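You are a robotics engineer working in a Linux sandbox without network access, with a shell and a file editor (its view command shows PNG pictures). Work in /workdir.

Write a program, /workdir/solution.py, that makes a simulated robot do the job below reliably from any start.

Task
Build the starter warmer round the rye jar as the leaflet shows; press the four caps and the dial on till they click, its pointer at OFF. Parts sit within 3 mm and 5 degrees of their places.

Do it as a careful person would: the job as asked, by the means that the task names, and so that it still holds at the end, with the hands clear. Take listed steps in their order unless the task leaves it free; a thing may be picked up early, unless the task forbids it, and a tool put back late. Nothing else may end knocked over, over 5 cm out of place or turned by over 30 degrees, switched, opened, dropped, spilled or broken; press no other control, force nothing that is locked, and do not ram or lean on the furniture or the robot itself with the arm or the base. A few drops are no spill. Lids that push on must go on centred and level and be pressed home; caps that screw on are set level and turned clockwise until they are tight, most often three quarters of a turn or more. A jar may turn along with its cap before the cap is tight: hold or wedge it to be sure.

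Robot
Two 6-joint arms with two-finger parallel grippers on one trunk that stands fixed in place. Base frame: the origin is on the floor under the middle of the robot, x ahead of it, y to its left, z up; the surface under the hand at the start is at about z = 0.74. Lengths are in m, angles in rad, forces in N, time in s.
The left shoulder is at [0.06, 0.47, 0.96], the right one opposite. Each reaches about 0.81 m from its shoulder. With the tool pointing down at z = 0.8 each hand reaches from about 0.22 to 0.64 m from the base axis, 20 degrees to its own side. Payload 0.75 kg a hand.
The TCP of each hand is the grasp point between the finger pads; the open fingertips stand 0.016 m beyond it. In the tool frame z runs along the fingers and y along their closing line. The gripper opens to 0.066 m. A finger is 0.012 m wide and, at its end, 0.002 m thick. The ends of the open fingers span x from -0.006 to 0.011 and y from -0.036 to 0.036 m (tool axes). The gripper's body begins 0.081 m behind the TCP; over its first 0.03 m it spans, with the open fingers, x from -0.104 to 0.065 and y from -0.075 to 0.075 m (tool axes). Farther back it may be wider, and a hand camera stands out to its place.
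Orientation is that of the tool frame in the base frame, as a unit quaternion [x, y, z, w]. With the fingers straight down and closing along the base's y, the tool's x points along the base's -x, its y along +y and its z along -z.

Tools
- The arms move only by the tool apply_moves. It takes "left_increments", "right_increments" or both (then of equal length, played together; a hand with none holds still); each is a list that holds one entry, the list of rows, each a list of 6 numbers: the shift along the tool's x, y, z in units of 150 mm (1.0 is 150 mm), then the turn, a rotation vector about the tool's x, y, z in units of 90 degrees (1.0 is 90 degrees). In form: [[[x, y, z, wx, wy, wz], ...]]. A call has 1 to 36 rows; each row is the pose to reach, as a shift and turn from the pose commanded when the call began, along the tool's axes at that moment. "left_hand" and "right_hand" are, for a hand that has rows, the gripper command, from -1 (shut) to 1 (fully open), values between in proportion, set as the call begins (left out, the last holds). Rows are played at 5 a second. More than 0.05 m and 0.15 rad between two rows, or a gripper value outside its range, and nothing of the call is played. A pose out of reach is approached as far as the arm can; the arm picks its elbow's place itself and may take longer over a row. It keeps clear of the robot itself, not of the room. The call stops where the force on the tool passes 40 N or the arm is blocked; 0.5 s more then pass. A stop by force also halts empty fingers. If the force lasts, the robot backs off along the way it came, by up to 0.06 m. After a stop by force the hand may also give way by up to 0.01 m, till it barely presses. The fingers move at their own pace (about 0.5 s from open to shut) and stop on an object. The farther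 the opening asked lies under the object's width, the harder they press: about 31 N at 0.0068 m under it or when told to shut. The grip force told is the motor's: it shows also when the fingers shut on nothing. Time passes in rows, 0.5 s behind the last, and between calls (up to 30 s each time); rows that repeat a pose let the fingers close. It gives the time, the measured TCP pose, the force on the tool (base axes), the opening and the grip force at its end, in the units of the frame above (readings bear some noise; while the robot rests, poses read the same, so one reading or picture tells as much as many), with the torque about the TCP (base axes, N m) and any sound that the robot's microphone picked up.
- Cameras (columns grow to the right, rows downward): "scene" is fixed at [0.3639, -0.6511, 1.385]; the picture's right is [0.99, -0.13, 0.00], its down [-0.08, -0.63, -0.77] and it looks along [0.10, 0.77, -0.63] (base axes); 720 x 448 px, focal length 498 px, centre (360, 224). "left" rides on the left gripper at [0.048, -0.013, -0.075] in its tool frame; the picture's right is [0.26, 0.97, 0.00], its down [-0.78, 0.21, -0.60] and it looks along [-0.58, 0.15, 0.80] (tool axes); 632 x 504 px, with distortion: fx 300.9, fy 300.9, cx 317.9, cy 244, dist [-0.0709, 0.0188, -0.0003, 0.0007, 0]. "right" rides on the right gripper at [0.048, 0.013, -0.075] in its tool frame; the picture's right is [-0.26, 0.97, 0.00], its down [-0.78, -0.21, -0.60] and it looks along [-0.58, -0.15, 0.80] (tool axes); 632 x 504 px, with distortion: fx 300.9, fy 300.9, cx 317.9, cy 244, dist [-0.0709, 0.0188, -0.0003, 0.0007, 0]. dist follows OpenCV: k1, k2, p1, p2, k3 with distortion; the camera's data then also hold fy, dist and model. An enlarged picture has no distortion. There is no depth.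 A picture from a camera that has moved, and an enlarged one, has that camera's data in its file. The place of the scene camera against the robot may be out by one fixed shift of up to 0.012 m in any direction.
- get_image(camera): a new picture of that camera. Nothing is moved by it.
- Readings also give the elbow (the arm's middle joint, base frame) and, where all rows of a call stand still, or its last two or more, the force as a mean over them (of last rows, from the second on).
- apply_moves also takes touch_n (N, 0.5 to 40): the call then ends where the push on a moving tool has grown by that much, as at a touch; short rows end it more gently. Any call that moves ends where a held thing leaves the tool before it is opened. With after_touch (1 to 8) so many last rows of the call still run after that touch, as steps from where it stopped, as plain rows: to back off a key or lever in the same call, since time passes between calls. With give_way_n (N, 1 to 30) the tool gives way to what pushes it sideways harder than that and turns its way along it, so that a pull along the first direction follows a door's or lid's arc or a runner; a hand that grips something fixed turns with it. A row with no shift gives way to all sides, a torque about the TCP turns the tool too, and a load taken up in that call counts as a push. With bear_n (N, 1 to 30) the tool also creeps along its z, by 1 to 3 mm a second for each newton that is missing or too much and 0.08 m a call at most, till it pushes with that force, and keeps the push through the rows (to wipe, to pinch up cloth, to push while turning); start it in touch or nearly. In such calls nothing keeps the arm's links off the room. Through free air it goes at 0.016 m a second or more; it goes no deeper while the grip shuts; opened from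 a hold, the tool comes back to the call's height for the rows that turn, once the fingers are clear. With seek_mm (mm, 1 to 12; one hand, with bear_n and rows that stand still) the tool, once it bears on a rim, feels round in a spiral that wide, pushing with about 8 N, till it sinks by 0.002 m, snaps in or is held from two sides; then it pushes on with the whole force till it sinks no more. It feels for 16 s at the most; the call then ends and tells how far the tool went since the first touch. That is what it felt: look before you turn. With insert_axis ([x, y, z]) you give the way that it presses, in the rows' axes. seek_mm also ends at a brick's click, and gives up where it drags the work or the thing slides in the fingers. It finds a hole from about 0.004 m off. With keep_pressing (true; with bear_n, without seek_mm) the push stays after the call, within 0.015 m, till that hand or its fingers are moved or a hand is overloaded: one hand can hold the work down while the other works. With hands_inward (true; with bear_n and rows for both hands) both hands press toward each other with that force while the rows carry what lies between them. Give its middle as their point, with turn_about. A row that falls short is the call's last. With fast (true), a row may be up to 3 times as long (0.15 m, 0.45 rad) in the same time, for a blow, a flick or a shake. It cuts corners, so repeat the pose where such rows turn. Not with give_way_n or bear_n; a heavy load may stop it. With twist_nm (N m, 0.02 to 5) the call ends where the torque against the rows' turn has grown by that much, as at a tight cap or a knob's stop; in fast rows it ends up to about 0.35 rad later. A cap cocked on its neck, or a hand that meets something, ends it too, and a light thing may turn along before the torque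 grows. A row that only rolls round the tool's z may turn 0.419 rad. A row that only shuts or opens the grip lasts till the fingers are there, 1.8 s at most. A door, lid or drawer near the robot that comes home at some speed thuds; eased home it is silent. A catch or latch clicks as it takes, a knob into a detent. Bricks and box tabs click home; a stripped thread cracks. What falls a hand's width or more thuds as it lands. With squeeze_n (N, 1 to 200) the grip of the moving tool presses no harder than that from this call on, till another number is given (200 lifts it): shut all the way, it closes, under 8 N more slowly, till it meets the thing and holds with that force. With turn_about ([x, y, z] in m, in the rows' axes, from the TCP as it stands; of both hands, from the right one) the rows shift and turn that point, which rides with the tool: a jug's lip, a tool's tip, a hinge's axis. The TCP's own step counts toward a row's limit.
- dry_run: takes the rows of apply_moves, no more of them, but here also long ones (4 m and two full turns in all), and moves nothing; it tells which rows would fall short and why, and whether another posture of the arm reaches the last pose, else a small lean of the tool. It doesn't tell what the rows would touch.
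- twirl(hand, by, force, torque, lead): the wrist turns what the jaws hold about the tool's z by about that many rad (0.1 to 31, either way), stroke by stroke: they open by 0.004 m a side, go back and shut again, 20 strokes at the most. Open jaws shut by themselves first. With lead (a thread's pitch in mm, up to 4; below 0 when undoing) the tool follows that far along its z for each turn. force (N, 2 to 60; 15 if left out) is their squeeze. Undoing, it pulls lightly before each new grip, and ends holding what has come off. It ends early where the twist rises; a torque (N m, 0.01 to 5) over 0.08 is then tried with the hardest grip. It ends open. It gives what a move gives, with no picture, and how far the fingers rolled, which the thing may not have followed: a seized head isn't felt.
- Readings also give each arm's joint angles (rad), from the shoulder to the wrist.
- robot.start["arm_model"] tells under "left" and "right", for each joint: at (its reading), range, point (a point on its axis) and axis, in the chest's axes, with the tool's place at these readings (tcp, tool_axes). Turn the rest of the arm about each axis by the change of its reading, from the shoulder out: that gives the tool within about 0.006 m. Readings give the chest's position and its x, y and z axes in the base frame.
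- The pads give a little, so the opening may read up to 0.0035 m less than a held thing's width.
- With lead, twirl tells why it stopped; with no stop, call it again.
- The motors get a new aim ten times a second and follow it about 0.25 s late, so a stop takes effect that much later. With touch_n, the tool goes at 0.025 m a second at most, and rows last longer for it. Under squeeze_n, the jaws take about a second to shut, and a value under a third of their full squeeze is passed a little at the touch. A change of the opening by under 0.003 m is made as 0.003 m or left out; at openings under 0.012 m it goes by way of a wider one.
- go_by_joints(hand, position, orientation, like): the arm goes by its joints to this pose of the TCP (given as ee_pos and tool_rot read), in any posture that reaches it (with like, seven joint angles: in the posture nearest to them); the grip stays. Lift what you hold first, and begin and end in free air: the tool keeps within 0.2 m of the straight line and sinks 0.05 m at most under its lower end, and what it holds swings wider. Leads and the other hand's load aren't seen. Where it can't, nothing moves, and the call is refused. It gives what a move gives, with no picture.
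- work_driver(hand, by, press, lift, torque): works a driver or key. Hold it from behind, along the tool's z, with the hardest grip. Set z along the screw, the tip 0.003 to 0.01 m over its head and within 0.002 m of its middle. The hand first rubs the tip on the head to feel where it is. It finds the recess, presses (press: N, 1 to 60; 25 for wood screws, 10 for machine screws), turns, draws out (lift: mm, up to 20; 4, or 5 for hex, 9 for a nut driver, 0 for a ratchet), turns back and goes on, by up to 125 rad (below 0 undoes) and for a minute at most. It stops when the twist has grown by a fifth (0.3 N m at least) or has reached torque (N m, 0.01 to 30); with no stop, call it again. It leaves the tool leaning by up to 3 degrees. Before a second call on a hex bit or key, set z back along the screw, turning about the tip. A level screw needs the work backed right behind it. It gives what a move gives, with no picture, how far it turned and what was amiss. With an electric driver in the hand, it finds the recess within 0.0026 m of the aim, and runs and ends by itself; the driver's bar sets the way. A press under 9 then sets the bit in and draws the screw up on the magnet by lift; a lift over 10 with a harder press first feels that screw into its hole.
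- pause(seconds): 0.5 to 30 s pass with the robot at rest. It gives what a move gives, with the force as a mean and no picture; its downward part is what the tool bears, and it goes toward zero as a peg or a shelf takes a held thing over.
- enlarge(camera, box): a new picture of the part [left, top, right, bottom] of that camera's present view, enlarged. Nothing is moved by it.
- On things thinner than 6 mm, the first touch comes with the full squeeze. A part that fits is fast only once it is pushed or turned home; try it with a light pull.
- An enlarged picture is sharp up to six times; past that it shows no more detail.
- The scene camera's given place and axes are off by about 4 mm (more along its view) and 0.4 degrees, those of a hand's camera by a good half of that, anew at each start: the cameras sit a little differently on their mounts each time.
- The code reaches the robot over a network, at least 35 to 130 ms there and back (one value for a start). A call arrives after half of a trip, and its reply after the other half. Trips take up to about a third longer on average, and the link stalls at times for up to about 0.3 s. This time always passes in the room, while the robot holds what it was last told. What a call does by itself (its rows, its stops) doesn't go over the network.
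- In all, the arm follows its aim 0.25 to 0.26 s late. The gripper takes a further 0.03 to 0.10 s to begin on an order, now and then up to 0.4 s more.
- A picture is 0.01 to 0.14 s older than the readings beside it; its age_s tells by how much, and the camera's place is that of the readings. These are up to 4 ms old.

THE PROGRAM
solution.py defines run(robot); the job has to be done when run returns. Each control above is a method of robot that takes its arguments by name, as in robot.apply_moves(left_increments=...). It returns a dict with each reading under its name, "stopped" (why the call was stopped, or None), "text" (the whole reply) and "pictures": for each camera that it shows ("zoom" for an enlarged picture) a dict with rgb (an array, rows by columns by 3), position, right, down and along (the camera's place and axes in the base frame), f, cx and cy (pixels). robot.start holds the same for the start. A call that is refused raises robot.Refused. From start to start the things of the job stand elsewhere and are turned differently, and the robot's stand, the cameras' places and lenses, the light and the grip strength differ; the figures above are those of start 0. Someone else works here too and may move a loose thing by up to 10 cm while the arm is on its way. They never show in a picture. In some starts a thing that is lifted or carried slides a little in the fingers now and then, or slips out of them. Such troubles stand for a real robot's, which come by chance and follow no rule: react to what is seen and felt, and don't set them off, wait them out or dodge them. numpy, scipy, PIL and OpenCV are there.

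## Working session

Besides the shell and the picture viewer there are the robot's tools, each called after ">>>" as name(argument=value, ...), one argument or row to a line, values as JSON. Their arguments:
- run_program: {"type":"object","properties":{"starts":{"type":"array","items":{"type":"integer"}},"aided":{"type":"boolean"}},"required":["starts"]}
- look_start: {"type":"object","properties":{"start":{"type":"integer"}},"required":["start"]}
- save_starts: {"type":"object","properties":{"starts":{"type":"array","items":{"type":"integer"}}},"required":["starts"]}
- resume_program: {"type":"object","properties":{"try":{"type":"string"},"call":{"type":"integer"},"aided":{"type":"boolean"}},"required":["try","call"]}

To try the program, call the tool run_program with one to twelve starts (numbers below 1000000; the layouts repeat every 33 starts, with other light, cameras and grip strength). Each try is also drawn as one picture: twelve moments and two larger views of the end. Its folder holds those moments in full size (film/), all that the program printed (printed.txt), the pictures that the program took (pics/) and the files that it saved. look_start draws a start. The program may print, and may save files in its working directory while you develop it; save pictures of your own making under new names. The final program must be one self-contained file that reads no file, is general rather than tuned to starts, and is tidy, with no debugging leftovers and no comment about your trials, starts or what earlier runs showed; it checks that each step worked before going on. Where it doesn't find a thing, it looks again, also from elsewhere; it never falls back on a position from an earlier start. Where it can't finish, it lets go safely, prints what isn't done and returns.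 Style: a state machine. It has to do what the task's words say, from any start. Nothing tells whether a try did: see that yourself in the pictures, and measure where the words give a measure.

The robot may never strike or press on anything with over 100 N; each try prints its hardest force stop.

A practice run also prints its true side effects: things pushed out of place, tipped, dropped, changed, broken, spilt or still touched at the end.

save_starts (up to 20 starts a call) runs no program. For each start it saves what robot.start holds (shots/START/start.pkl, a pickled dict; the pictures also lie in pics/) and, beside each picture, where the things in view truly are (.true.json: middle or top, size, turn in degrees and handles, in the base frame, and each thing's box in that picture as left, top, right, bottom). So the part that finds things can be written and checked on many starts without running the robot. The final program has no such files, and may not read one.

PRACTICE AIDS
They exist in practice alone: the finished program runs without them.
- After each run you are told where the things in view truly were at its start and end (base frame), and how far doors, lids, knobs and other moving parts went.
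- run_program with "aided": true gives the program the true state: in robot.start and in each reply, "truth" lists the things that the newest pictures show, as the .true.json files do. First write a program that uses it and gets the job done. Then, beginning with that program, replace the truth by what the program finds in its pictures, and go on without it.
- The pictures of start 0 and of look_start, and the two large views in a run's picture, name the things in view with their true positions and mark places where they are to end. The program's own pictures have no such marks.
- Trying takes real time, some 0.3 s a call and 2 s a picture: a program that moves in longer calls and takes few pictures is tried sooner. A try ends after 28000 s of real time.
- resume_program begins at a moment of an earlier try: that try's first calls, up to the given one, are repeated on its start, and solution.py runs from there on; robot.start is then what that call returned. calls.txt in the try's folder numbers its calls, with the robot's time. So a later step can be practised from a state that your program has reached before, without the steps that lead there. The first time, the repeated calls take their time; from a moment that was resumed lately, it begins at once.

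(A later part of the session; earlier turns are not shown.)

```bash
cd /workdir && cat src/f_plan.py
```

```text
# ---------------------------------------------------------------- planning

SOCKET_DEPTH = 0.0205
SHOULDERS = Post.shoulder - SOCKET_DEPTH  # how high the frame lies over the base
TOWER = slab(0.061, 0.061, 0, SHOULDERS + 0.02)
HOVER = 0.018  # how high over its way in a part is first held
DRAG_STEP = 0.01
RUBBING = 0.08  # how far from its middle, on the whole, the base rubs on the table
WORTH_A_DRAG = 2.5  # the least gain in cost for which a thing is dragged
LEAST_BEND = 0.56  # the elbow's reading at the longest reach that leaves room to correct


@dataclass(eq=False)
class Seat:
    """A part's place on the base."""
    kind: type
    place: np.ndarray
    rise: float  # how far the part goes in
    period: float  # the turn after which the part fits again; 0 if it fits at any turn
    part: Thing = None  # what has been put there
    clicked: bool = False
    done: bool = False  # whether that sits as it should

    @property
    def slack(self):
        """How high a part may stand and yet count as in, or as ready to be pressed."""
        return self.rise - 0.004 if self.kind.clicks else 0.003

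    def targets(self, base):
        turns = np.arange(0, 2 * np.pi - 1e-6, self.period or 15 * DEG)
        return [(0.0, base @ self.place @ flat(yaw=yaw)) for yaw in turns]


def leaflet_steps():
    """The seats of the leaflet's steps 2 to 9. Within a step the order is free."""
    return [[Seat(Dial, flat(0.035, -0.093, 0.001, QUARTER), 0.011, 2 * np.pi)],
            [Seat(Plate, flat(z=MM), 0.003, 0)],
            [Seat(Jar, flat(z=MM + Plate.height), 0.0, 0)],
            [Seat(Post, flat(x, y, -SOCKET_DEPTH), SOCKET_DEPTH, QUARTER) for x, y in CORNERS],
            [Seat(Pane, flat(yaw=k * QUARTER) @ flat(0, 0.05, MM), SHOULDERS - MM, np.pi) for k in range(4)],
            [Seat(Frame, flat(z=SHOULDERS), Post.height - Post.shoulder, QUARTER)],
            [Seat(Cap, flat(x, y, SHOULDERS + Frame.height), 0.008, 0) for x, y in CORNERS],
            [Seat(Lid, flat(z=SHOULDERS + Frame.height - 0.0058), 0.006, QUARTER)]]


@dataclass
class Plan:
    """One arm's way to take a part and put it somewhere."""
    cost: float
    arm: Arm
    part: Thing
    hold: np.ndarray  # the tool's pose in the part's frame
    target: np.ndarray  # the part's pose at the end


@dataclass
class Drag:
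    """One arm's way to slide the base, or a rack, over the table by a handle."""
    arm: Arm
    thing: Thing
    handle: Thing
    hold: np.ndarray  # the tool's pose in the handle's frame
    path: list  # the thing's poses on the way
    in_the_way: list  # the parts that have to be put aside first


def standing_off(kind, hold):
    """The hold drawn back along the fingers till their tips are well over the part."""
    return hold @ flat(z=(kind.height - kind.lowest + 0.016) / hold[2, 2])


def strain(arm, tools, opening, solids):
    """How awkward some tool poses are for an arm; endless where it cannot take them or would touch something."""
    postures = []
    for tool in tools:
        postures.append(arm.solve(tool))
        if postures[-1] is None or postures[-1][2] < LEAST_BEND or abs(postures[-1] - postures[-2:][0]).max() > 1:
            return np.inf
    postures = np.array(postures)
    bulk = np.vstack([arm.bulk(joints, hand_balls(opening)) for joints in postures])
    if clearance(bulk, solids) < 0.0005:
        return np.inf
    tight = max(0.0, 1 - clearance(bulk + [0, 0, 0.007, 0], solids) / 0.008)
    stretched, straight = max(0.0, 1.0 - postures[:, 2].min()), max(0.0, 0.7 - postures[:, 4].min())
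    near_end = max(0.0, abs(postures[:, 5]).max() - 2.6)
    return 4 * tight + 12 * stretched ** 2 + 20 * (straight ** 2 + near_end) + 0.05 * (postures[0, [3, 5]] ** 2).sum()


def ways_to_take(bench, parts, care=1.0, further=(), without=()):
    """Yields the cost, part, arm and hold of each way to take one of some parts, after the cost of its tilt alone."""
    kind, obstacles = type(parts[0]), [bench.obstacles(part, *without) + list(further) for part in parts]
    tilts = range(kind.tilts[0], kind.tilts[1] + 1, 5)
    for tilting, degrees in sorted((care * (degrees / 15) ** 2 + excess(-degrees, 20, 8), degrees) for degrees in tilts):
        for (part, solids), arm, hold in itertools.product(zip(parts, obstacles), bench.arms, kind.holds(degrees)):
            tools = part.frame @ hold, raised(part.frame @ hold, part.lift), part.frame @ standing_off(kind, hold)
            yield tilting, tilting + strain(arm, tools, kind.opening(), solids), part, arm, hold


def cost_to_take(bench, part, further=(), without=()):
    """The least cost of taking a part, with some further solids in the way or without some things."""
    least = np.inf
    for tilting, taking, *_ in ways_to_take(bench, [part], 1.0, further, without):
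        if tilting >= least:
            break
        least = min(least, taking)
    return least


def best_plan(bench, parts, targets, seat=None, limit=np.inf):
    """The easiest way for either arm to put one of some parts at one of some poses, or None.

    The targets are pairs of a cost and a pose, the cheapest first; they lie on the table unless a seat is given.
    """
    best, known, rise = None, {}, seat.rise if seat else 0.0
    solids = bench.obstacles(*parts[:1] * (len(parts) == 1))
    for tilting, taking, part, arm, hold in ways_to_take(bench, parts, 1.0 if seat else 0.4):
        if tilting + targets[0][0] >= limit:
            break
        for cost, target in targets:
            if taking + cost >= limit:
                break
            end = target @ hold
            key = arm.name, (end.round(4) + 0.0).tobytes()
            if key not in known:
                known[key] = strain(arm, [raised(end, up) for up in (rise + HOVER, rise / 2, 0)], part.opening(), solids)
            if taking + cost + known[key] < limit:
                limit = taking + cost + known[key]
                best = Plan(limit, arm, part, hold, target)
    return best


class Floor:
    """How far each spot of the table lies from the clutter, and from each of some groups of solids."""

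    def __init__(self, bench, groups):
        self.grid = grid = bench.clutter.grid
        free = [~np.any([grid.covered(solid) for solid in group], 0) for group in groups]
        self.maps = np.array([bench.clutter.distance + 0.005] + [
            (cv2.distanceTransform(cells.astype("u1"), cv2.DIST_L2, 5) - 0.5) * grid.cell for cells in free])

    def room(self, points):
        """The least distance of each set of points from the clutter and from each group."""
        column, row = np.moveaxis(np.clip(self.grid.cells(points), 0, np.array(self.maps.shape[:0:-1]) - 1), -1, 0)
        return self.maps[:, row, column].min(-1)


def reaches(bench, places):
    """How far some places lie from the left and from the right shoulder."""
    return [np.linalg.norm(places[..., :2] - arm.shoulder[:2], axis=-1) for arm in bench.arms]


def excess(length, easy, unit_of_cost):
    return (np.maximum(length - easy, 0) / unit_of_cost) ** 2


def placed(poses, points):
    """Points of a thing, seen from above, at each of some rows of x, y and yaw."""
    spots = (poses[..., :1] + 1j * poses[..., 1:2]) + np.exp(1j * poses[..., 2:]) * (points[:, 0] + 1j * points[:, 1])
    return np.stack([spots.real, spots.imag], -1)


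def awkwardness(bench, thing, poses, shielded, slack=1.0):
    """What it would cost to work with the base, or a rack, at some rows of x, y and yaw.

    The left hand has to reach over the base's far wall, and to fit between the near wall and the trunk. A rack has to end near where it stood, but may
    stray for a while from parts that it shields from the hands.
    """
    if isinstance(thing, Base):
        left, right = reaches(bench, poses)
        far_wall = np.sort(reaches(bench, placed(poses, CORNERS))[0])[..., 2]
        return (excess(left, 0.49, 0.018) + excess(far_wall, 0.535, 0.005) + excess(-poses[..., 0], -0.34, 0.007)
                + 8 * np.log1p(excess(right, 0.57, 0.022) / 8))
    slots = placed(poses, carry(inverse(thing.frame), [rider.frame[:3, 3] for rider in thing.riders]))
    cost = excess(reaches(bench, slots)[0].max(-1), thing.easy_reach, 0.012)
    for part in shielded:
        wanted = max(0.19, min(apart(part.frame, rider.frame) for rider in thing.riders) + 0.02)
        cost = cost + 20 * (np.linalg.norm(slots - part.frame[:2, 3], axis=-1).min(-1) < wanted)
    off = np.maximum(np.linalg.norm(poses[..., :2] - thing.home[:2, 3], axis=-1) / 0.04,
                     abs(wrap(poses[..., 2] - yaw_of(thing.home))) / (17 * DEG))
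    return cost + (3 if shielded else 1000) * (off > slack)


def trails(thing, grip):
    """The rows of x, y and yaw that a thing goes through, step by step, when a point of it is led along various curves.

    The base is too heavy to be turned by the fingers, so it trails; a rack turns with the hand.
    """
    heading, bend = np.array(list(itertools.product(np.arange(0, 360, 10) * DEG, (-12, -6, 0, 6, 12)))).T
    lever = grip - complex(*thing.solids[0].corners.mean(0)[:2])
    yaw, rows = yaw_of(thing.frame) + 0 * bend, []
    point = complex(*thing.frame[:2, 3]) + grip * np.exp(1j * yaw)
    for step in range(28):
        way = DRAG_STEP * np.exp(1j * (heading + bend * DRAG_STEP * step))
        trailing = (way * np.conj(lever * np.exp(1j * yaw))).imag / (RUBBING ** 2 + abs(lever) ** 2)
        point, yaw = point + way, yaw + (trailing if isinstance(thing, Base) else bend * DRAG_STEP / 2)
        middle = point - grip * np.exp(1j * yaw)
        rows.append(np.c_[middle.real, middle.imag, yaw])
    return np.stack(rows, 1)


def plan_drag(bench, thing, stuck=()):
    """A drag that brings the base, or a rack, within easier reach, or None. What is stuck cannot be put aside."""
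    now = np.array([*thing.frame[:2, 3], yaw_of(thing.frame)])
    near = [part for part in bench.loose() if apart(part.frame, thing.frame) < 0.3 and part not in stuck]
    shielded = [part for part in near if thing is not bench.base and isinstance(part, (Dial, Plate, Jar))
                and cost_to_take(bench, part) == np.inf and cost_to_take(bench, part, without=[thing] + thing.riders) < np.inf]
    best, limit = None, awkwardness(bench, thing, now, shielded, 1.1) - WORTH_A_DRAG
    if limit < 0:
        return None
    others = [other for other in bench.things if other is not thing and not bench.carrier(other)]
    floor, solids = Floor(bench, [other.bodies() for other in others]), bench.obstacles(thing, *thing.riders)
    tolls = np.array([np.inf] + [1.0 if other in bench.loose() and other not in stuck else np.inf for other in others])
    low, high = thing.solids[0].corners.min(0), thing.solids[0].corners.max(0)
    rim = rectangle(low[0], high[0], low[1], high[1], 0, -0.004, 0.012)
    margins = np.minimum(0.012, floor.room(placed(now, rim)) - 0.003)[:, None, None]

    @lru_cache(maxsize=None)
    def pulls(x, y):
        paths = trails(thing, complex(x, y))
        blocked = np.logical_or.accumulate(floor.room(placed(paths, rim)) < margins, -1)
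        costs = awkwardness(bench, thing, paths, shielded) + np.where(blocked, tolls[:, None, None], 0).sum(0)
        return paths, blocked, costs + 6 * DRAG_STEP * np.arange(paths.shape[1])

    for tilting, taking, handle, arm, hold in ways_to_take(bench, [thing] if thing is bench.base else thing.riders, 0.2):
        if taking >= limit:
            continue
        inward = inverse(thing.frame) @ handle.frame @ hold
        paths, blocked, costs = pulls(*carry(inward, handle.pinch(hold))[:2].round(2))
        for curve in np.argsort(costs.min(1))[:12]:
            steps = costs[curve].argmin()
            if taking + costs[curve, steps] >= limit:
                break
            path = [flat(x, y, thing.floor, yaw) for x, y, yaw in paths[curve, steps::-2][::-1]]
            cost = taking + costs[curve, steps] + strain(arm, [step @ inward for step in [thing.frame] + path], handle.opening(), solids)
            if cost < limit:
                limit, best = cost, Drag(arm, thing, handle, hold, path, list(itertools.compress(others, blocked[1:, curve, steps])))
    if best:
        moved = [solid.at(best.path[-1] @ inverse(thing.frame)) for each in [thing] + thing.riders for solid in each.bodies()]
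        best.in_the_way += [part for part in near if part not in best.in_the_way and apart(part.frame, best.path[-1]) < 0.25
                            and cost_to_take(bench, part, moved) == np.inf and cost_to_take(bench, part) < np.inf]
    return best


def free_spots(bench, part, cost_at, count, keep_off=()):
    """Some good places on the table for a part, well apart; each is a list of pairs of cost and pose, variously turned."""
    floor = Floor(bench, [bench.bodies(part) + list(keep_off)])
    room = floor.maps.min(0) - part.skin()[:, 0].max()
    costs = cost_at(floor.grid.points(TABLE)) + excess(-room, -0.045, 0.02) + 1000 * (room < 0.012)
    spots = []
    for score, row, column in floor.grid.peaks(-costs, count, 0.03):
        turns = np.array([0, 1, -1, 2, -2, 3, -3, 4, -4, 5, -5, 6, -6, 8, -8, 10, -10, 12]) * 15 * DEG
        poses = [flat(floor.grid.xs[column], floor.grid.ys[row], TABLE, yaw_of(part.frame) + turn) for turn in turns]
        spots.append([(-score, spot) for spot in poses if score > -1000 and floor.room(carry(spot, part.skin())).min() > 0.008])
    return [spot for spot in spots if spot]


def spots_for(bench, arm, part, count, keep_off=()):
    """Free places near a part that lie within an arm's easy reach."""
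    def cost_at(places):
        reach = reaches(bench, places)[bench.arms.index(arm)]
        return excess(reach, 0.53, 0.04) + excess(-reach, -0.33, 0.02) + 4 * np.linalg.norm(places - part.frame[:3, 3], axis=-1)

    return free_spots(bench, part, cost_at, count, keep_off)


def plan_aside(bench, part, keep_off, base):
    """A way to put a part off some solids and, if there is room, well away from where the base is to stand; or None."""
    for reach in (0.15, 0.12, 0.07):
        solids = keep_off + [drum(reach, 0, MM).at(base)]
        targets = [target for arm in bench.arms for spot in spots_for(bench, arm, part, 8, solids) for target in spot]
        plan = targets and best_plan(bench, [part], sorted(targets, key=lambda target: target[0]))
        if plan:
            return plan


def shut_in(bench, part):
    """Whether a part that is wanted late would be hard to get at once the walls stand."""
    return cost_to_take(bench, part, [TOWER.at(bench.base.frame)]) > cost_to_take(bench, part) + 4


def plan_access(bench, parts):
    """A way to put aside a loose part that keeps the hands from one of some parts, or None."""
    for part, other in itertools.product(parts, bench.loose()):
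        if other is not part and apart(part.frame, other.frame) < 0.2 and cost_to_take(bench, part, without=[other]) < np.inf:
            plan = plan_aside(bench, other, [drum(0.15, 0, MM).at(part.frame)], bench.base.frame)
            if plan and cost_to_take(bench, part) == np.inf:
                return plan


def plan_relay(bench, parts, seat, limit):
    """A way to stand a part on the table where it is easier to take to its seat, with either arm; or None."""
    part, best = min(parts, key=lambda part: abs(part.frame[1, 3])), None
    start, nearer = part.frame, bench.arms[np.argmin(reaches(bench, part.frame[:, 3]))]
    shared = free_spots(bench, part, lambda places: excess(np.maximum(*reaches(bench, places)), 0.55, 0.03), 7)
    for spot in shared + spots_for(bench, nearer, part, 4):
        first = best_plan(bench, [part], [(0.0, target) for _, target in spot], limit=limit)
        if first:
            part.frame = first.target
            second = best_plan(bench, [part], seat.targets(bench.base.frame), seat, limit - first.cost)
            part.frame = start
            if second:
                best, limit = first, first.cost + second.cost - 0.5
    return best
```

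```bash
cd /workdir && cat src/g_hands.py src/h_job.py
```

```text
# ---------------------------------------------------------------- handling

# Where a part is aimed, in millimetres off its seat, at each try to get it in.
TRIES = ((0, 0), (0, 0), (2, 0), (-1, 1.7), (-1, -1.7))
STANDING = (0.005, 0.005, 0.0015, 0.004, 0.004, 0.05)  # how far from its expected pose a thing on the table may show


class Hands:
    """Picks parts up and puts them down, each time guided by the hand's own camera."""

    def __init__(self, bench):
        self.bench, self.robot = bench, bench.robot

    # ---- looking from close by

    def sight(self, arm, thing):
        """Measures a thing from close by; returns its pose as this posture of the arm shows it.

        Of a part in a rack, the rack tells where its foot is and its own top how it leans.
        """
        bench, rack = self.bench, self.bench.carrier(thing)
        view = bench.picture(arm, np.vstack([solid.corners for solid in thing.bodies()]), 0.015)
        if not isinstance(rack, Rack):
            return self.accept(thing, search(view, thing.outline, thing.frame, STANDING, bench.screens(thing)))
        slot = inverse(rack.frame) @ thing.frame
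        stand = self.accept(rack, search(view, rack.outline, rack.frame, STANDING, bench.screens(rack)))
        return self.accept(thing, search(view, above(thing.outline, thing.crown), stand @ slot, thing.stance, bench.screens(thing)))

    def accept(self, thing, found):
        self.robot.note("sight", thing.name, untwist(inverse(thing.frame) @ found.frame) * 1e3, round(found.support, 2), found.count)
        if found.support < thing.sure or found.count < 12:
            raise Lost(thing, "is not where it was")
        thing.move(level(found.frame, thing.frame[2, 3]))
        return found.frame

    def sight_load(self, arm, view):
        """Measures how the part lies in the fingers, in which it may have slid down."""
        part, fingers = arm.load, view.fingers
        if not arm.has_hold():
            raise Setback(f"the {part.name} is no longer between the fingers")
        view.fingers = [] if part.flush else fingers
        found = search(view, joined((part.outline, inverse(arm.hold), ())), view.tool, part.play, lift=-0.008)
        view.fingers = fingers
        self.robot.note("hold", untwist(inverse(view.tool) @ found.frame) * 1e3, round(found.support, 2), found.count)
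        if found.support > 0.35:
            arm.hold = arm.hold @ inverse(found.frame) @ view.tool
        part.frame = view.tool @ inverse(arm.hold)

    def sight_assembly(self, view, without):
        """Measures the base by the marks on it that matter most and show well; returns its pose as this picture shows it."""
        bench, base = self.bench, self.bench.base
        inward = inverse(base.frame)
        for kinds in ((Frame,), (Base, Post), (Base, Post, Frame, Jar)):
            marks = [part for part in [base] + base.riders if isinstance(part, kinds) and part is not without]
            outline = joined(*[(mark.outline, inward @ mark.frame, [solid.at(inward) for solid in bench.screens(mark)]) for mark in marks])
            found = search(view, outline, base.frame, [0.003, 0.003, 0.0015, 0.003, 0.003, 0.008])
            if found.count >= 25 and found.support >= 0.35:
                self.robot.note("base", untwist(inward @ found.frame) * 1e3, round(found.support, 2), found.count, len(kinds))
                base.move(level(found.frame, BASE_TOP))
                return found.frame
        self.robot.note("base unseen", round(found.support, 2), found.count)
        if found.sought > 70:
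            raise Lost(base, "is not where it was")
        return base.frame

    # ---- taking

    def grasp(self, arm, part, hold):
        """Shuts the fingers on a part, looking at it on the way down and once more before they close."""
        self.bench.travel(arm, arm.solve(part.frame @ standing_off(type(part), hold)), part.opening())
        seen = self.sight(arm, part)
        arm.shift(seen @ standing_off(type(part), hold) @ flat(z=0.006))
        arm.shift(level(seen) @ hold @ flat(z=-0.014), stride=0.01)
        if arm.glide(level(seen) @ hold, np.zeros(3), gate=0.007) > 0.003:
            raise Lost(part, "is in the way of the fingers")
        astray = untwist(inverse(level(self.sight(arm, part)) @ hold) @ arm.tool)
        if np.hypot(*astray[:2]) > 0.004:
            raise Setback(f"the fingers are not round the middle of the {part.name}")
        arm.grip(0)
        self.robot.note("grip", astray * 1e3, arm.opening * 1e3)
        if abs(arm.opening - part.width + 0.001) > 0.004 or arm.opening < 0.0007:
            raise Lost(part, "is not between the fingers")
        arm.load, arm.hold = part, hold @ twist(astray * [1, 0, 1, 0, 1, 0])

    def lift(self, arm, height):
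        """Takes the held part straight up, and out of what it stood in."""
        arm.shift(raised(arm.tool, height), stride=0.008)
        self.bench.lifted(arm.load)

    def let_go(self, arm):
        part = arm.load
        arm.grip(part.opening())
        arm.load = None
        arm.shift(arm.tool @ inverse(arm.hold) @ standing_off(type(part), arm.hold), stride=0.01)

    def withdraw(self, arm):
        """Draws an empty hand back from among the things."""
        if clearance(arm.bulk(arm.joints, hand_balls(WIDEST)), self.bench.obstacles()) < 0.015:
            arm.grip(min(arm.opening + 0.008, WIDEST))
            path = [arm.drawn_in(arm.tool @ flat(z=-back)) for back in np.arange(1, 7) * 0.01]
            arm.pursue([joints for joints in path if joints is not None] or [arm.joints])

    # ---- putting

    def poise(self, arm, rim):
        """Brings the held part in line with a pose, a little above it."""
        height = max((arm.tool @ inverse(arm.hold))[2, 3] - rim[2, 3], 0.014)
        arm.shift(raised(rim, height) @ arm.hold, stride=0.005)
        arm.glide(raised(rim, 0.008) @ arm.hold, inverse(arm.hold)[:3, 3])

    def lower(self, arm, target, rise, past=0.002):
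        """Eases the held part down to a pose, the last of the way inside something; returns how far it falls short."""
        return arm.glide(raised(target, -past) @ arm.hold, inverse(arm.hold)[:3, 3], gate=rise + past + 0.001) - past

    def set_down(self, arm, target):
        """Stands the held part on the table or in its rack, and lets go."""
        part, rise = arm.load, (RACK_TOP - RACK_FLOOR) * arm.load.racked
        self.bench.travel(arm, arm.solve(raised(target, rise + HOVER) @ arm.hold))
        self.sight_load(arm, self.bench.picture(arm))
        for offset in TRIES:
            self.poise(arm, raised(target, rise))
            if self.lower(arm, target @ flat(*np.multiply(offset, MM)), rise) < 0.005:
                part.frame = level(arm.tool @ inverse(arm.hold), part.floor)
                return self.let_go(arm)
        raise Setback(f"the {part.name} does not go down")

    def enter(self, arm, seat, target):
        """Lowers the held part into a seat that guides it, feeling for the way where it lands on a rim; tells whether it is in."""
        short = self.lower(arm, target, seat.rise)
        for _ in range(2):
            if short > seat.slack and not arm.clicked and arm.load.sturdy:
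                arm.seek()
                short = (arm.tool @ inverse(arm.hold))[2, 3] - target[2, 3]
                self.robot.note("seek", untwist(inverse(target) @ arm.tool @ inverse(arm.hold)) * 1e3)
                if short > seat.rise - 0.002:
                    break
        self.robot.note("down", short * 1e3, arm.force)
        return short < seat.slack or arm.clicked

    def land(self, arm, target):
        """Lowers the held part on a seat that does not guide it; tells whether it stands well there."""
        return self.lower(arm, target, 0.0, past=0.0) < 0.003 and apart(arm.tool @ inverse(arm.hold), target) < 0.0013

    def insert(self, arm, seat, place):
        """Carries the held part over its seat and puts it in, looking at both before each try."""
        part, bench = arm.load, self.bench
        bench.travel(arm, arm.solve(raised(bench.base.frame @ place, seat.rise + HOVER) @ arm.hold))
        for offset in (None,) + TRIES:
            view = bench.picture(arm)
            self.sight_load(arm, view)
            target = self.sight_assembly(view, part) @ place
            if offset:
                if self.enter(arm, seat, target @ flat(*np.multiply(offset, MM))) if seat.rise else self.land(arm, target):
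                    part.frame = bench.base.frame @ place
                    return
                depth = target[2, 3] + seat.rise - (arm.tool @ inverse(arm.hold))[2, 3]
                arm.shift(raised(arm.tool, 0.004 + max(depth, 0)), stride=0.008)
            self.poise(arm, raised(target, seat.rise))
        raise Setback(f"the {part.name} does not go into its place")

    def press(self, arm):
        """Presses the held part down as hard as the grip allows, unless it has clicked already, and eases off."""
        if not arm.clicked:
            arm.bear(10, 15)
        arm.grip(None)

    def push(self, arm, part):
        """Presses a part that has just been let go harder, with the shut fingertips on its top."""
        start, heights = arm.tool, carry(arm.tool, PAD)[:, 2]
        tip = PAD[heights < heights.min() + 0.0005].mean(0)
        goal = flat(*carry(self.sight(arm, part), part.height * UP) - carry(start, tip)) @ start
        arm.grip(0)
        arm.shift(raised(goal, 0.009), stride=0.006)
        arm.glide(raised(goal, -0.003), tip, gate=0.007)
        arm.bear(10, 15, 20, 25, 30)
        arm.shift(start, stride=0.006, touching=True)
        arm.grip(part.opening())

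    def misfit(self, arm, seat):
        """Measures a part that has been let go; returns its shift and turn from its seat."""
        part, bench = seat.part, self.bench
        place = inverse(bench.base.frame) @ part.frame
        base = self.sight_assembly(bench.picture(arm), part)
        view = bench.picture(arm, np.vstack([solid.corners for solid in part.bodies()]), 0.015)
        outline = above(part.outline, part.crown)
        found = search(view, outline, part.turned(base @ place, [view]), part.stray, bench.screens(part), lift=0.008)
        error = untwist(level(inverse(base @ seat.place) @ found.frame))
        error[3], error[5] = lean_of(found.frame), wrap(error[5], seat.period) if seat.period else 0
        self.robot.note("check", error * 1e3, round(found.support, 2), found.count)
        if found.support < 0.35:
            raise Lost(part, "is not in its place")
        part.frame = bench.base.frame @ level(inverse(base) @ found.frame)
        return error

    # ---- dragging

    def drag(self, drag):
        """Slides the base, or a rack, over the table leg by leg; the hand turns as the base is seen to turn."""
        arm, thing, bench = drag.arm, drag.thing, self.bench
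        self.grasp(arm, drag.handle, drag.hold)
        inward = inverse(thing.frame) @ drag.handle.frame @ drag.hold
        pivot, astray = flat(*carry(inward, drag.handle.pinch(drag.hold))), 0.0
        for step in drag.path:
            arm.shift(step @ pivot @ flat(yaw=astray) @ inverse(pivot) @ inward, stride=0.006, touching=True)
            thing.move(level(arm.tool @ inverse(inward), thing.floor))
            if thing is bench.base:
                view = bench.picture(arm)
                guesses = [thing.frame @ pivot @ flat(yaw=yaw) @ inverse(pivot) for yaw in (0, -0.08, 0.08)]
                found = max((fit([view], Base.outline, guess, [0.005, 0.005, 0.002, 0.01, 0.01, 0.1], COARSE) for guess in guesses),
                            key=lambda found: found.count)
                if found.support > 0.5:
                    thing.move(level(found.frame, BASE_TOP))
                    astray = wrap(yaw_of(thing.frame) - yaw_of(step))
                    astray -= np.clip(2 * astray, -0.06, 0.06)
                self.robot.note("drag", untwist(inverse(step) @ thing.frame) * 1e3, round(found.support, 2), arm.force, arm.opening * 1e3)
            if not arm.has_hold() or abs(astray) > 0.2:
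                raise Lost(thing, "does not follow the hand")
        self.let_go(arm)


# ---------------------------------------------------------------- the job

MOST_SETBACKS = 14
MOST_DRAGS = 9
MOST_ASIDES = 20
EASY = 4.0  # the cost up to which a direct way is taken without a thought of handing the part on


class Job:
    """The state machine. Each state does one thing and returns the next state."""

    def __init__(self, robot):
        self.robot, self.bench = robot, Bench(robot)
        self.hands, self.steps = Hands(self.bench), leaflet_steps()
        self.seat = self.plan = None  # the seat being filled, and the way being taken
        self.origin = None  # where the part in the hand came from: its pose and what it stood in
        self.drags, self.asides = 0, 0  # how many drags there were, and how many parts were put aside
        self.stuck = []  # the parts not to be put aside any more
        self.trouble, self.setbacks = None, 0

    def run(self, state):
        while state:
            self.robot.state(self, state)
            try:
                state = state()
            except (Setback, self.robot.Refused) as trouble:
                print(f"Setback: {trouble}.")
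                self.trouble, self.setbacks = trouble, self.setbacks + 1
                state = self.recover if self.setbacks <= MOST_SETBACKS else self.finish

    def seats(self):
        return [seat for step in self.steps for seat in step]

    # ---- getting ready

    def calibrate(self):
        bench = self.bench
        for arm in (bench.right, bench.left):
            bench.learn_wood(arm, bench.overview(arm, [(0.42, 0.05 * arm.side)]))
        bench.search_base()
        bench.calibrate(len(BASE_POSTURES))
        return self.survey

    def survey(self):
        """Finds all things; while some are missing, it looks from further places."""
        bench, views = self.bench, []
        for shift in ((0, 0), (0.06, 0.07), (-0.05, -0.08)):
            for arm in bench.arms:
                new = bench.overview(arm, np.add(SURVEY_SPOTS[arm.name], shift))
                bench.learn_wood(arm, new)
                views += new
            missing = bench.take_stock(views)
            if not missing:
                return self.arrange
        raise Setback("not found: " + ", ".join(missing))

    def arrange(self):
        """Step 1: stands the racks and the base where the hands can work, with what is in the way put aside."""
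        bench, self.seat = self.bench, None
        for thing in bench.all(PostRack) + bench.all(PaneRack) + [bench.base]:
            self.plan = self.drags < MOST_DRAGS and plan_drag(bench, thing, self.stuck)
            if self.plan and not self.plan.in_the_way:
                return self.drag
            if self.plan:
                part, path = self.plan.in_the_way[0], self.plan.path
                swept = [solid.at(step) for step in path for solid in thing.solids]
                self.plan = plan_aside(bench, part, swept, path[-1] if thing is bench.base else bench.base.frame)
                self.stuck += [] if self.plan else [part]
                return self.pick if self.plan else self.arrange
        return self.clear

    def drag(self):
        self.drags += 1
        self.hands.drag(self.plan)
        return self.arrange

    def clear(self):
        """Moves away what the walls would shut in, and measures the base anew if it has moved."""
        bench = self.bench
        if apart(bench.base.frame, bench.stands[-1]) > 0.01:
            bench.calibrate(4)
        for part in bench.all((Frame, Cap, Lid)):
            if part not in self.stuck and apart(part.frame, bench.base.frame) < 0.2 and shut_in(bench, part):
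                self.plan = plan_aside(bench, part, [], bench.base.frame)
                self.stuck.append(part)
                if self.plan:
                    return self.pick
        return self.choose

    # ---- one part after the other

    def choose(self):
        """Takes up the leaflet's next step: its farthest seat first, with the part that is easiest to bring."""
        bench = self.bench
        step = next((step for step in self.steps if not all(seat.done for seat in step)), None)
        if step is None:
            return self.finish
        seats = sorted((seat for seat in step if not seat.done),
                       key=lambda seat: (not seat.part, -reaches(bench, (bench.base.frame @ seat.place)[:, 3])[0]))
        for seat in seats:
            parts = [seat.part] if seat.part else [part for part in bench.all(seat.kind) if part not in bench.base.riders]
            self.seat, self.plan = seat, best_plan(bench, parts, seat.targets(bench.base.frame), seat)
            if not (seat.kind.racked or seat.part or self.plan and self.plan.cost < EASY):
                relay = plan_relay(bench, parts, seat, self.plan.cost - 2 if self.plan else np.inf)
                if relay:
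                    self.seat, self.plan = None, relay
            if self.plan:
                return self.reseat if seat.part else self.pick
        self.seat, self.plan = None, plan_access(bench, parts)
        if self.plan:
            return self.pick
        raise Lost(parts[0], "cannot be brought to its place")

    def pick(self):
        arm, part = self.plan.arm, self.plan.part
        self.asides += not self.seat
        if self.asides > MOST_ASIDES:
            return self.finish
        self.hands.grasp(arm, part, self.plan.hold)
        self.origin = part.frame, self.bench.carrier(part)
        self.hands.lift(arm, part.lift)
        return self.insert if self.seat else self.put_aside

    def put_aside(self):
        self.hands.set_down(self.plan.arm, self.plan.target)
        return self.choose if self.bench.base.riders else self.arrange

    def insert(self):
        arm, seat, base = self.plan.arm, self.seat, self.bench.base
        turn = yaw_of(inverse(base.frame @ seat.place) @ self.plan.target)
        arm.clicked = False
        self.hands.insert(arm, seat, seat.place @ flat(yaw=turn - (wrap(turn, seat.period) if seat.period else 0)))
        seat.part = arm.load
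        base.riders.append(seat.part)
        return self.press if seat.kind.clicks else self.release

    def press(self):
        self.hands.press(self.plan.arm)
        return self.release

    def release(self):
        self.hands.let_go(self.plan.arm)
        self.seat.clicked = self.seat.kind.clicks and self.plan.arm.clicked
        return self.check

    def check(self):
        """Looks at how a part sits; of a cap that has clicked and not come off again, that tells enough."""
        seat, base = self.seat, self.bench.base
        if seat.period or not seat.clicked:
            x, y, z, lean, _, turn = self.hands.misfit(self.plan.arm, seat)
            astray = np.hypot(x, y) > seat.kind.leeway or z > max(seat.slack, seat.kind.leeway) or lean > 3.5 * DEG
            if abs(turn) > 3 * DEG or astray and not seat.clicked:
                raise Setback(f"the {seat.kind.name} does not sit right")
            if seat.kind.clicks and not seat.clicked:
                return self.push
        seat.done = True
        seat.part.frame = base.frame @ seat.place @ flat(yaw=yaw_of(inverse(base.frame @ seat.place) @ seat.part.frame))
        return self.choose

    def push(self):
        arm, seat = self.plan.arm, self.seat
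        self.hands.push(arm, seat.part)
        seat.clicked = arm.clicked
        if not seat.clicked:
            raise Setback(f"the {seat.kind.name} has not clicked")
        return self.check

    def reseat(self):
        """Takes hold of a part that does not sit right: to turn and press it, or to lift it and put it in anew."""
        arm, seat, part = self.plan.arm, self.seat, self.seat.part
        self.hands.grasp(arm, part, self.plan.hold)
        arm.clicked = seat.clicked
        if not part.clicks or not seat.clicked and apart(part.frame, self.bench.base.frame @ seat.place) > 0.0025:
            seat.part = None
            self.hands.lift(arm, seat.rise + 0.008)
            return self.insert
        if seat.period:
            turn = yaw_of(inverse(part.frame) @ self.bench.base.frame @ seat.place)
            arm.shift(arm.tool @ inverse(arm.hold) @ flat(yaw=turn) @ arm.hold)
        return self.press

    # ---- when something has gone wrong, and at the end

    def free_hands(self):
        """Puts back what a hand holds and draws both hands clear; returns a part that has slipped out, if any."""
        bench, fallen = self.bench, None
        for arm in bench.arms:
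            part = arm.load
            if part and not arm.has_hold():
                arm.load = None
                if not isinstance(self.plan, Drag):
                    fallen, part.frame = part, level(arm.tool @ inverse(arm.hold), part.floor)
                    bench.lifted(part)
            elif part and (part is bench.base or bench.carrier(part)):
                self.hands.let_go(arm)
            elif part:
                self.hands.set_down(arm, self.origin[0])
                if self.origin[1]:
                    self.origin[1].riders.append(part)
            self.hands.withdraw(arm)
        return fallen

    def recover(self):
        """Frees the hands and looks for what is lost; what slipped out over its rack or its seat is sought there first."""
        bench, seat = self.bench, self.seat
        fallen = self.free_hands()
        if not bench.clutter:
            return self.calibrate
        if fallen and seat and apart(fallen.frame, bench.base.frame @ seat.place) < 0.01:
            seat.part, fallen.frame = fallen, level(fallen.frame, (bench.base.frame @ seat.place)[2, 3])
            bench.base.riders.append(fallen)
            self.plan.arm.grip(fallen.opening())
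            return self.check
        lost = fallen or getattr(self.trouble, "thing", None)
        if fallen and fallen.racked and apart(fallen.frame, self.origin[0]) < 0.01:
            fallen.frame = self.origin[0]
            self.origin[1].riders.append(fallen)
        elif lost:
            for seat in self.seats():
                if seat.part is lost:
                    seat.part, seat.done = None, False
                    bench.lifted(lost)
            bench.relocate(bench.carrier(lost) or lost)
        return self.choose if bench.base.riders else self.arrange

    def finish(self):
        """Leaves the hands empty and clear, and tells what is not done."""
        for action in [self.free_hands] + [lambda arm=arm: self.bench.park(arm) for arm in self.bench.arms]:
            try:
                action()
            except (Setback, self.robot.Refused) as trouble:
                print(f"While clearing the hands: {trouble}.")
        left = [seat.kind.name for seat in self.seats() if not seat.done]
        print("Not done: " + ", ".join(left) + "." if left else "The warmer is built.")


def run(robot):
    job = Job(robot)
    job.run(job.calibrate)
```

```bash
cd /workdir && cat build.py dev.py exp/r_job.py lab.py; cat tmp/ed.py
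```

```text
import sys,glob
src=''.join(open(f).read() for f in sorted(glob.glob('/workdir/src/*.py')))
if sys.argv[1]!='final':
    src+=open('/workdir/dev.py').read()+'\n'+open(sys.argv[1]).read()
open('/workdir/solution.py','w').write(src)
compile(src,'solution.py','exec'); print(len(src.split('\n')),'lines')


# ================================================================ development harness
import sys, pickle as _pk, time as _tm, os as _os, traceback as _tb
class _Lost(Lost):
    def __init__(s,*a): Exception.__init__(s,*a)
class Logged:
    def __init__(s, robot):
        s._r = robot; s.start = robot.start; s.Refused = robot.Refused; s.log = []; s.truth = robot.start.get('truth'); s.offset = 0; s.scene = robot.start.get('pictures', {}).get('scene')
        s.log.append(('start', {}, s._slim(robot.start), 0))
    def _slim(s, r):
        d = {a: b for a, b in r.items() if a != 'pictures'}
        d['pictures'] = {c: {a: b for a, b in p.items() if a != 'rgb'} for c, p in r.get('pictures', {}).items()}
        return d
    def __getattr__(s, name):
        if name.startswith('_'): raise AttributeError(name)
        def call(**k):
            t = _tm.time()
            try: r = getattr(s._r, name)(**k)
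            except s.Refused as e:
                s.log.append((name, k, {'refused': str(e)}, 0)); print('REFUSED', e); raise
            s.log.append((name, k, s._slim(r), _tm.time() - t))
            if r.get('truth'): s.truth = r['truth']
            extra = [l for l in r['text'].split('\n') if not l.startswith(('time_s', 'left_', 'right_', 'chest', 'left joints', 'right joints', 'taken', 'stops so far')) and 'of its own' not in l]
            if extra: print('   [%d %.1fs]' % (s.offset + len(s.log) - 1, r.get('time_s', 0)), ' | '.join(extra)[:400])
            return r
        return call
    def note(s, *a):
        if a[0] == 'glide':
            s.trail = getattr(s, '_trail', []); s._trail = s.trail + ['%.1f,%.1f,%.0f/%.0f' % (*a[1], a[2][2])]; return
        if getattr(s, '_trail', None): print('   glide', ' '.join(s._trail)); s._trail = []
        print('  ', *[np.round(x, 1) if isinstance(x, (np.ndarray, np.floating)) else x for x in a])
    def spy(s, p, half=0.09):
        c = s.scene
        v = View(c); u = v.pixels(np.array(p)); h = half * v.focal / np.linalg.norm(np.array(p) - v.eye)
        s.enlarge(camera='scene', box=[int(x) for x in np.clip([u[0] - h * 1.6, u[1] - h, u[0] + h * 1.6, u[1] + h], 0, [720, 448, 720, 448])])
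    def mark(s, state, label):
        n = s.offset + len(s.log) - 1
        class P(_pk.Pickler):
            def persistent_id(_, o):
                if o is s: return ('robot',)
                if isinstance(o, type) and globals().get(o.__name__) is o and o.__module__ == __name__: return ('class', o.__name__)
        P(open('ck_%d.pkl' % n, 'wb')).dump((state, n, s.scene))
        print('@%d %.0fs %s' % (n, max(l[2].get('time_s', 0) for l in s.log[-4:]), label))
    def state(s, job, state):
        n = state.__name__
        if n in ('arrange', 'choose', 'recover'): s.mark((job, n), n)
        if n == 'drag':
            p = job.plan; print(n, p.thing.name, p.arm.name, 'tilt %.0f' % (np.arcsin(-p.hold[2, 0]) / DEG), p.thing.frame[:2, 3].round(3), '->', p.path[-1][:2, 3].round(3), '%.0f' % (wrap(yaw_of(p.path[-1]) - yaw_of(p.thing.frame)) / DEG))
        if n in ('pick', 'reseat', 'push'):
            p = job.plan; print(n, p.part.name, p.arm.name, 'tilt %.0f cost %.1f' % (np.arcsin(-p.hold[2, 0]) / DEG, p.cost), p.part.frame[:2, 3].round(3), '->', p.target[:2, 3].round(3), '%.0f' % (wrap(yaw_of(p.target) - yaw_of(p.part.frame)) / DEG))
        if n == 'recover': s.troubles = getattr(s, '_troubles', []); s._troubles = s.troubles + ['@%d %s' % (s.offset + len(s.log) - 1, job.trouble)]
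        if n == 'recover' and len(s._troubles) > LIMIT: raise EOFError
    def restore(s):
        if s.start['time_s'] < 1: return None
        class U(_pk.Unpickler):
            def persistent_load(_, p): return s if p[0] == 'robot' else _Lost if p[1]=='Lost' else globals()[p[1]]
        state, s.offset, s.scene = U(open(open('/workdir/resume.txt').read().strip(), 'rb')).load()
        return state
    def save(s):
        _pk.dump(s.log, open('log.pkl', 'wb'))
def run(robot):
    robot = Logged(robot)
    np.set_printoptions(precision=4, suppress=True, linewidth=200)
    try: dev_run(robot)
    except Exception: print('\n'.join(l for l in _tb.format_exc().split('\n') if '~~' not in l and '^^' not in l)[-900:])
    finally:
        robot.save(); sys.stdout.write('#' * 0)

LIMIT=6
def dev_run(robot):
    # the long log goes to a file; only setbacks and the end are printed
    import builtins
    out=open('trace.txt','w');real=builtins.print
    def both(*a,**k):
        real(*a,**k,file=out,flush=True)
        t=' '.join(map(str,a))
        if t.startswith(('Setback','Not done','The warmer','While','Traceback','REFUSED')) or 'Error' in t or 'thud' in t: real('@%d'%(robot.offset+len(robot.log)-1),t[-500:] if 'Error' in t else t[:130])
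    globals()['print']=both
    job,name=robot.restore() or (Job(robot),'calibrate')
    try: job.run(getattr(job,name))
    except EOFError: pass
"""offline helpers: exec(open('/workdir/lab.py').read())"""
import glob as _g, pickle, sys, json, time
for _f in sorted(_g.glob('/workdir/src/*.py')): exec(compile(open(_f).read(),_f,'exec'))
from PIL import Image, ImageDraw
np.set_printoptions(precision=3,suppress=True,linewidth=200)
def overlay(view,items,k=1,im=None):
    im=cv2.resize(view.rgb,None,fx=k,fy=k,interpolation=cv2.INTER_CUBIC) if im is None else im
    for pts,col in items:
        for u in view.pixels(np.asarray(pts).reshape(-1,3)):
            if np.all(abs(u)<5e3): cv2.circle(im,tuple(int(a) for a in np.round(((u+.5)*k-.5)*16)),16,col,-1,cv2.LINE_AA,4)
    return im
def wire(solid,n=12):
    h=ConvexHull(solid.corners);P=[]
    for i,s in enumerate(h.simplices):
        for j,nb in enumerate(h.neighbors[i]):
            if nb>i and abs(h.equations[i,:3]@h.equations[nb,:3])<.9999:
                a,b=solid.corners[np.delete(s,j)];P.append(a+np.linspace(0,1,n)[:,None]*(b-a))
    return np.vstack(P)
def tile(ims,out='/workdir/tmp/a.png',cols=3,labels=None):
    h=max(i.shape[0] for i in ims);w=max(i.shape[1] for i in ims);M=np.zeros((h*((len(ims)+cols-1)//cols),w*cols,3),'u1')
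    for k,i in enumerate(ims):
        i=np.ascontiguousarray(i if i.ndim==3 else np.dstack([i]*3)).clip(0,255).astype('u1')
        if labels: cv2.putText(i,str(labels[k]),(3,14),0,.45,(255,255,0),1,cv2.LINE_AA)
        M[k//cols*h:k//cols*h+i.shape[0],k%cols*w:k%cols*w+i.shape[1]]=i
    Image.fromarray(M).save(out)
class Replay:
    """plays back a logged run"""
    class Refused(Exception): pass
    def __init__(s,run):
        s.dir=f'/workdir/runs/{run}';s.log=pickle.load(open(s.dir+'/log.pkl','rb'));s.i=0
        files=sorted((f for f in _g.glob(s.dir+'/pics/*.png') if '/000_' not in f),key=lambda f:int(f.split('/')[-1].split('_')[0]))
        s.files={}
        idx=[i for i,l in enumerate(s.log) if i and l[2].get('pictures')]
        for i,f in zip(idx[::-1],files[::-1]): s.files[i]=f
        s.start=s.reply(0);s.truth=s.start.get('truth')
    def reply(s,i):
        r=dict(s.log[i][2])
        if 'refused' in r: raise s.Refused(r['refused'])
        r['pictures']={c:dict(p,rgb=np.array(Image.open(s.files[i] if i else f'{s.dir}/pics/000_{c}.png').convert('RGB'))) for c,p in r['pictures'].items() if i or _g.glob(f'{s.dir}/pics/000_{c}.png')}
        return r
    def __getattr__(s,name):
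        if name.startswith('_'): raise AttributeError(name)
        def call(**k):
            s.i+=1
            if s.i>=len(s.log) or s.log[s.i][0]!=name: raise EOFError(f'replay ends at {s.i}: {name}')
            return s.reply(s.i)
        return call
def truth(start):
    seen={}
    for c in('scene','left','right'):
        for t in json.load(open(f'/workdir/shots/{start}/pics/000_{c}.true.json'))['things']: seen[(t['name'],tuple(t['centre']))]=t
    return list(seen.values())
class Shot:
    def __init__(s,n): s.start=pickle.load(open(f'/workdir/shots/{n}/start.pkl','rb'))
def load_cal(run):
    r=Replay(run);c=pickle.load(open(r.dir+'/cal.pkl','rb'));b=Bench(r);b.base=Base(c['base'])
    if 'errors' not in c:
        b.sightings=[(b.left if s[0]=='left' else b.right,)+s[1:] for s in c['sight']];b.base[2,3]=BASE_TOP
        for a in b.arms:a.correct(np.r_[c['cal'][a.name][0],np.zeros(11)])
        b.calibrate();m=b.calibrate();print(run,np.sqrt((m**2).mean(1)).round(1),carry(b.base,[0,-.0285,0])-[t for t in c['truth'] if t['name']=='warmer base'][0]['centre'])
        c['errors']=[a.errors for a in b.arms];c['base']=b.base;pickle.dump(c,open(r.dir+'/cal.pkl','wb'))
    for a,e in zip(b.arms,c['errors']):a.correct(e)
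    return r,b,c
def views_of(r,b):
    """all hand views of a replay with their log index"""
    out=[]
    for i,l in enumerate(r.log):
        if 'left_ee_pos' in l[2]:
            for a in b.arms:a.read(l[2])
        elif l[0] in('get_image','enlarge') and l[1]['camera']!='scene':
            a=b.left if l[1]['camera']=='left' else b.right
            v=View(list(r.reply(i)['pictures'].values())[0],a);v.index=i;v.zoom=l[0]=='enlarge';out.append(v)
    return out
STARTS=(0,1,2,4,5,7,9,13,15,16,18,19)
def rectify(v,F,half,size=440,step=5,gamma=1,label=''):
    res=2*half/size;s=(np.arange(size)-size/2+.5)*res;X,Y=np.meshgrid(s,-s)
    im=sample(v.rgb,v.pixels(carry(F,np.stack([X,Y,0*X],-1))));im=(255*(im/255)**gamma).astype('u1');o=im.copy()
    for m in range(-int(half*1e3/step)*step,int(half*1e3)+1,step):
        u=int(round(size/2+m*1e-3/res-.5));cv2.line(o,(u,0),(u,size),(255,0,0));cv2.line(o,(0,size-1-u),(size,size-1-u),(255,0,0))
        cv2.putText(im,str(m),(u-6,size-3),0,.35,(0,0,255));cv2.putText(im,str(m),(0,size-u+3),0,.35,(0,0,255))
    im=cv2.addWeighted(im,.7,o,.3,0);cv2.putText(im,label,(30,14),0,.45,(255,255,0),1,cv2.LINE_AA);return im
def upright(v,c):
    d=unit((np.array(c)-v.eye)*[1,1,0]);return pose(np.stack([np.cross(d,UP),UP,-d],1),c)

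class _Lost(Lost):
    def __init__(s,*a): Exception.__init__(s,*a)
class Quiet:
    def note(s,*a): print('  ',*[np.round(x,1) if isinstance(x,(np.ndarray,np.floating)) else x for x in a])
def load_ck(path,robot=None):
    class U(pickle.Unpickler):
        def persistent_load(_,p): return (robot or Quiet()) if p[0]=='robot' else _Lost if p[1]=='Lost' else globals()[p[1]]
    return U(open('/workdir/runs/'+path+'.pkl','rb')).load()[0]
def view_at(run,b,i):
    """the view taken at call i of a run, with the bench's calibration"""
    r=Replay(run) if isinstance(run,str) else run
    k=max(j for j in range(i) if 'left_ee_pos' in r.log[j][2])
    for a in b.arms:a.read(r.log[k][2])
    a=b.left if r.log[i][1]['camera']=='left' else b.right
    return View(list(r.reply(i)['pictures'].values())[0],a)
def shots(run,lo,hi):
    r=Replay(run);return [(i,r.log[i][0][0],r.files[i].split('/')[-1][:3]) for i in range(lo,min(hi,len(r.log))) if i in r.files]
def drawn(view,outline,frame,reach=.0012,screens=(),k=1):
    m=measure(view,outline,frame,reach,screens);im=overlay(view,[(carry(frame,m[:,:3]),(255,0,0))],k)
    for r in m:
        if r[7]>5: cv2.circle(im,tuple(int(a) for a in np.round(((r[3:5]+.5)*k-.5)*16)),16,(0,255,0),-1,cv2.LINE_AA,4)
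    return im

class _A: pass
def prep(v):
    if isinstance(v.rgb,str): v.rgb=np.array(Image.open(v.rgb).convert('RGB'))
    a=_A();a.wood=v.arm_wood;v.arm=a;return v
def sights(kind): return pickle.load(open('/workdir/tmp/sights_%s.pkl'%kind,'rb'))

def load_search(d):
    """rebuild the view and arguments of a recorded search (exp/rp.py)"""
    v=object.__new__(View);v.__dict__.update({k:x for k,x in d['view'].items() if k not in('wood','fingers')})
    v.fingers=[Solid(c) for c in d['view']['fingers']];v.features={};v.arm=_A();v.arm.wood=d['view']['wood']
    v.rgb=np.array(Image.open(d['file']).convert('RGB'));rows=d['rows']
    return v,(lambda eye:rows),d['guess'],d['spread'],[Solid(c) for c in d['screens']]
def all_searches(pat=''):
    return [d for f in sorted(_g.glob(f'/workdir/tmp/S_{pat}*.pkl')) for d in pickle.load(open(f,'rb'))]
def sub(f,a,b,n=1):
    s=open('/workdir/src/'+f).read(); assert s.count(a)>=1,(f,a)
    if n: assert s.count(a)==n,(f,a,s.count(a))
    open('/workdir/src/'+f,'w').write(s.replace(a,b))
def cut(f,start,end,new):
    s=open('/workdir/src/'+f).read(); assert s.count(start)==1,(f,start,s.count(start)); i=s.index(start); j=s.index(end,i+1) if end else len(s)
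    open('/workdir/src/'+f,'w').write(s[:i]+new+s[j:])
```

```bash
cd /workdir && mkdir -p bak && cp -r src bak/src_032 && cat exp/cands.py && cat tmp/v3.py && cat exp/rp.py && ls tmp/C_* | wc -l
```

```text
"""all candidate fits of every recorded search -> tmp/C_run.pkl"""
exec(open('/workdir/lab.py').read())
import os
for run in sys.argv[1:]:
    out=[]
    for n,d in enumerate(all_searches(run+'.')  or pickle.load(open(f'/workdir/tmp/S_{run}.pkl','rb'))):
        v,o,g,sp,sc=load_search(d)
        C=[fit([v],o,g,sp,FINE,sc)]
        if C[0].support<=.9:
            for centre in [g]+[raised(g,d['lift'])]*bool(d['lift']):
                for st in promising(v,o,centre,sp,sc): C.append(fit([v],o,centre@twist(st),sp,FINE[1:],sc,prior=g))
        out.append(dict(run=run,n=n,i=d['i'],site=d['site'],who=d['who'],kinds=d['kinds'],spread=np.array(sp),C=[(untwist(inverse(g)@c.frame),c.count,c.sought) for c in C]))
    pickle.dump(out,open(f'/workdir/tmp/C_{run}.pkl','wb'))
exec(open('/workdir/lab.py').read())
D=[d for f in sorted(_g.glob('/workdir/tmp/C_*.pkl')) for d in pickle.load(open(f,'rb'))]
print(len(D))
def old(d):
    C=d['C'];b=0
    for k,c in enumerate(C[1:],1):
        if C[b][1]/max(C[b][2],1)>.9: break
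        if c[1]>max(C[b][1],1.1*C[0][1]+2): b=k
    return b
W=np.array([1,1,1,.05,.05,.05])*1e3
for d in sorted(D,key=lambda d:(d['site'],d['who'])):
    b=old(d);C=d['C']
    if b and np.linalg.norm((C[b][0]-C[0][0])*W)>1.5:
        f=lambda c:'%s %d/%d m%.0f p%.0f'%((c[0]*1e3).round().astype(int).tolist(),c[1],c[2],c[1]**2/max(c[2],1),((c[0]/d['spread'])**2).sum())
        print(d['site'][-6:],d['who'],d['run'].replace('start',''),d['i'],f(C[0]).replace(', ',','),'->',f(C[b]).replace(', ',','))
"""replay a run from a checkpoint with its own code and record every search: python3 exp/rp.py RUN [CK [UNTIL]]"""
import sys,pickle,builtins,os,time
exec(open('/workdir/lab.py').read())
def searches(run,ck=0,until=10**9):
    G={'__name__':'sol'};exec(compile(open(f'/workdir/runs/{run}/solution.py').read(),'sol','exec'),G)
    r=Replay(run);out=[]
    class R:
        Refused=r.Refused;start=r.start
        def note(s,*a):pass
        def state(s,*a):
            if r.i>=until: raise EOFError
        def __getattr__(s,n):
            if n.startswith('_'): raise AttributeError(n)
            return getattr(r,n)
    robot=R();G['print']=lambda *a,**k:None
    if ck:
        class U(pickle.Unpickler):
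            def persistent_load(_,p): return robot if p[0]=='robot' else G['_Lost'] if p[1]=='Lost' else G[p[1]]
        (job,name),r.i,_=U(open(f'/workdir/runs/{run}/ck_{ck}.pkl','rb')).load()
    else: job,name=G['Job'](robot),'calibrate'
    real=G['search']
    def spy(view,outline,guess,spread,screens=(),lift=0.0):
        f=sys._getframe(1);L=f.f_locals;best=real(view,outline,guess,spread,screens,lift)
        who=L.get('part') or L.get('thing') or L.get('without')
        if f.f_code.co_name=='sight' and 'stand' not in L and isinstance(L['rack'],G['Rack']): who=L['rack']
        eye=carry(inverse(guess),view.eye)
        out.append(dict(run=run,i=r.i,file=r.files[r.i],site=f.f_code.co_name,who=who.name,view=dict(frame=view.frame,tool=view.tool,focal=view.focal,centre=view.centre,distortion=view.distortion,size=view.size,eye=view.eye,wood=view.arm.wood,fingers=[s.corners for s in view.fingers]),
            rows=list(outline(eye)),guess=guess,spread=spread,screens=[s.corners for s in screens],lift=lift,best=(best.frame,best.support,best.count),hold=L['arm'].hold if 'arm' in L else None,kinds=len(L.get('kinds',()))))
        return best
    G['search']=spy
    try: job.run(getattr(job,name))
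    except EOFError as e: pass
    return out,r.i,len(r.log)
if __name__=='__main__':
    for run in sys.argv[1:]:
        t=time.time();cks=sorted(int(f.split('_')[-1][:-4]) for f in _g.glob(f'/workdir/runs/{run}/ck_*.pkl'))
        out=[];ck=cks[0]
        while ck:
            more,i,n=searches(run,ck);out+=more;ck=next((c for c in cks if c>=i and c>ck),None)
        pickle.dump(out,open(f'/workdir/tmp/S_{run}.pkl','wb'));print(run,len(out),i,n,'%.0fs'%(time.time()-t),flush=True)
28
```

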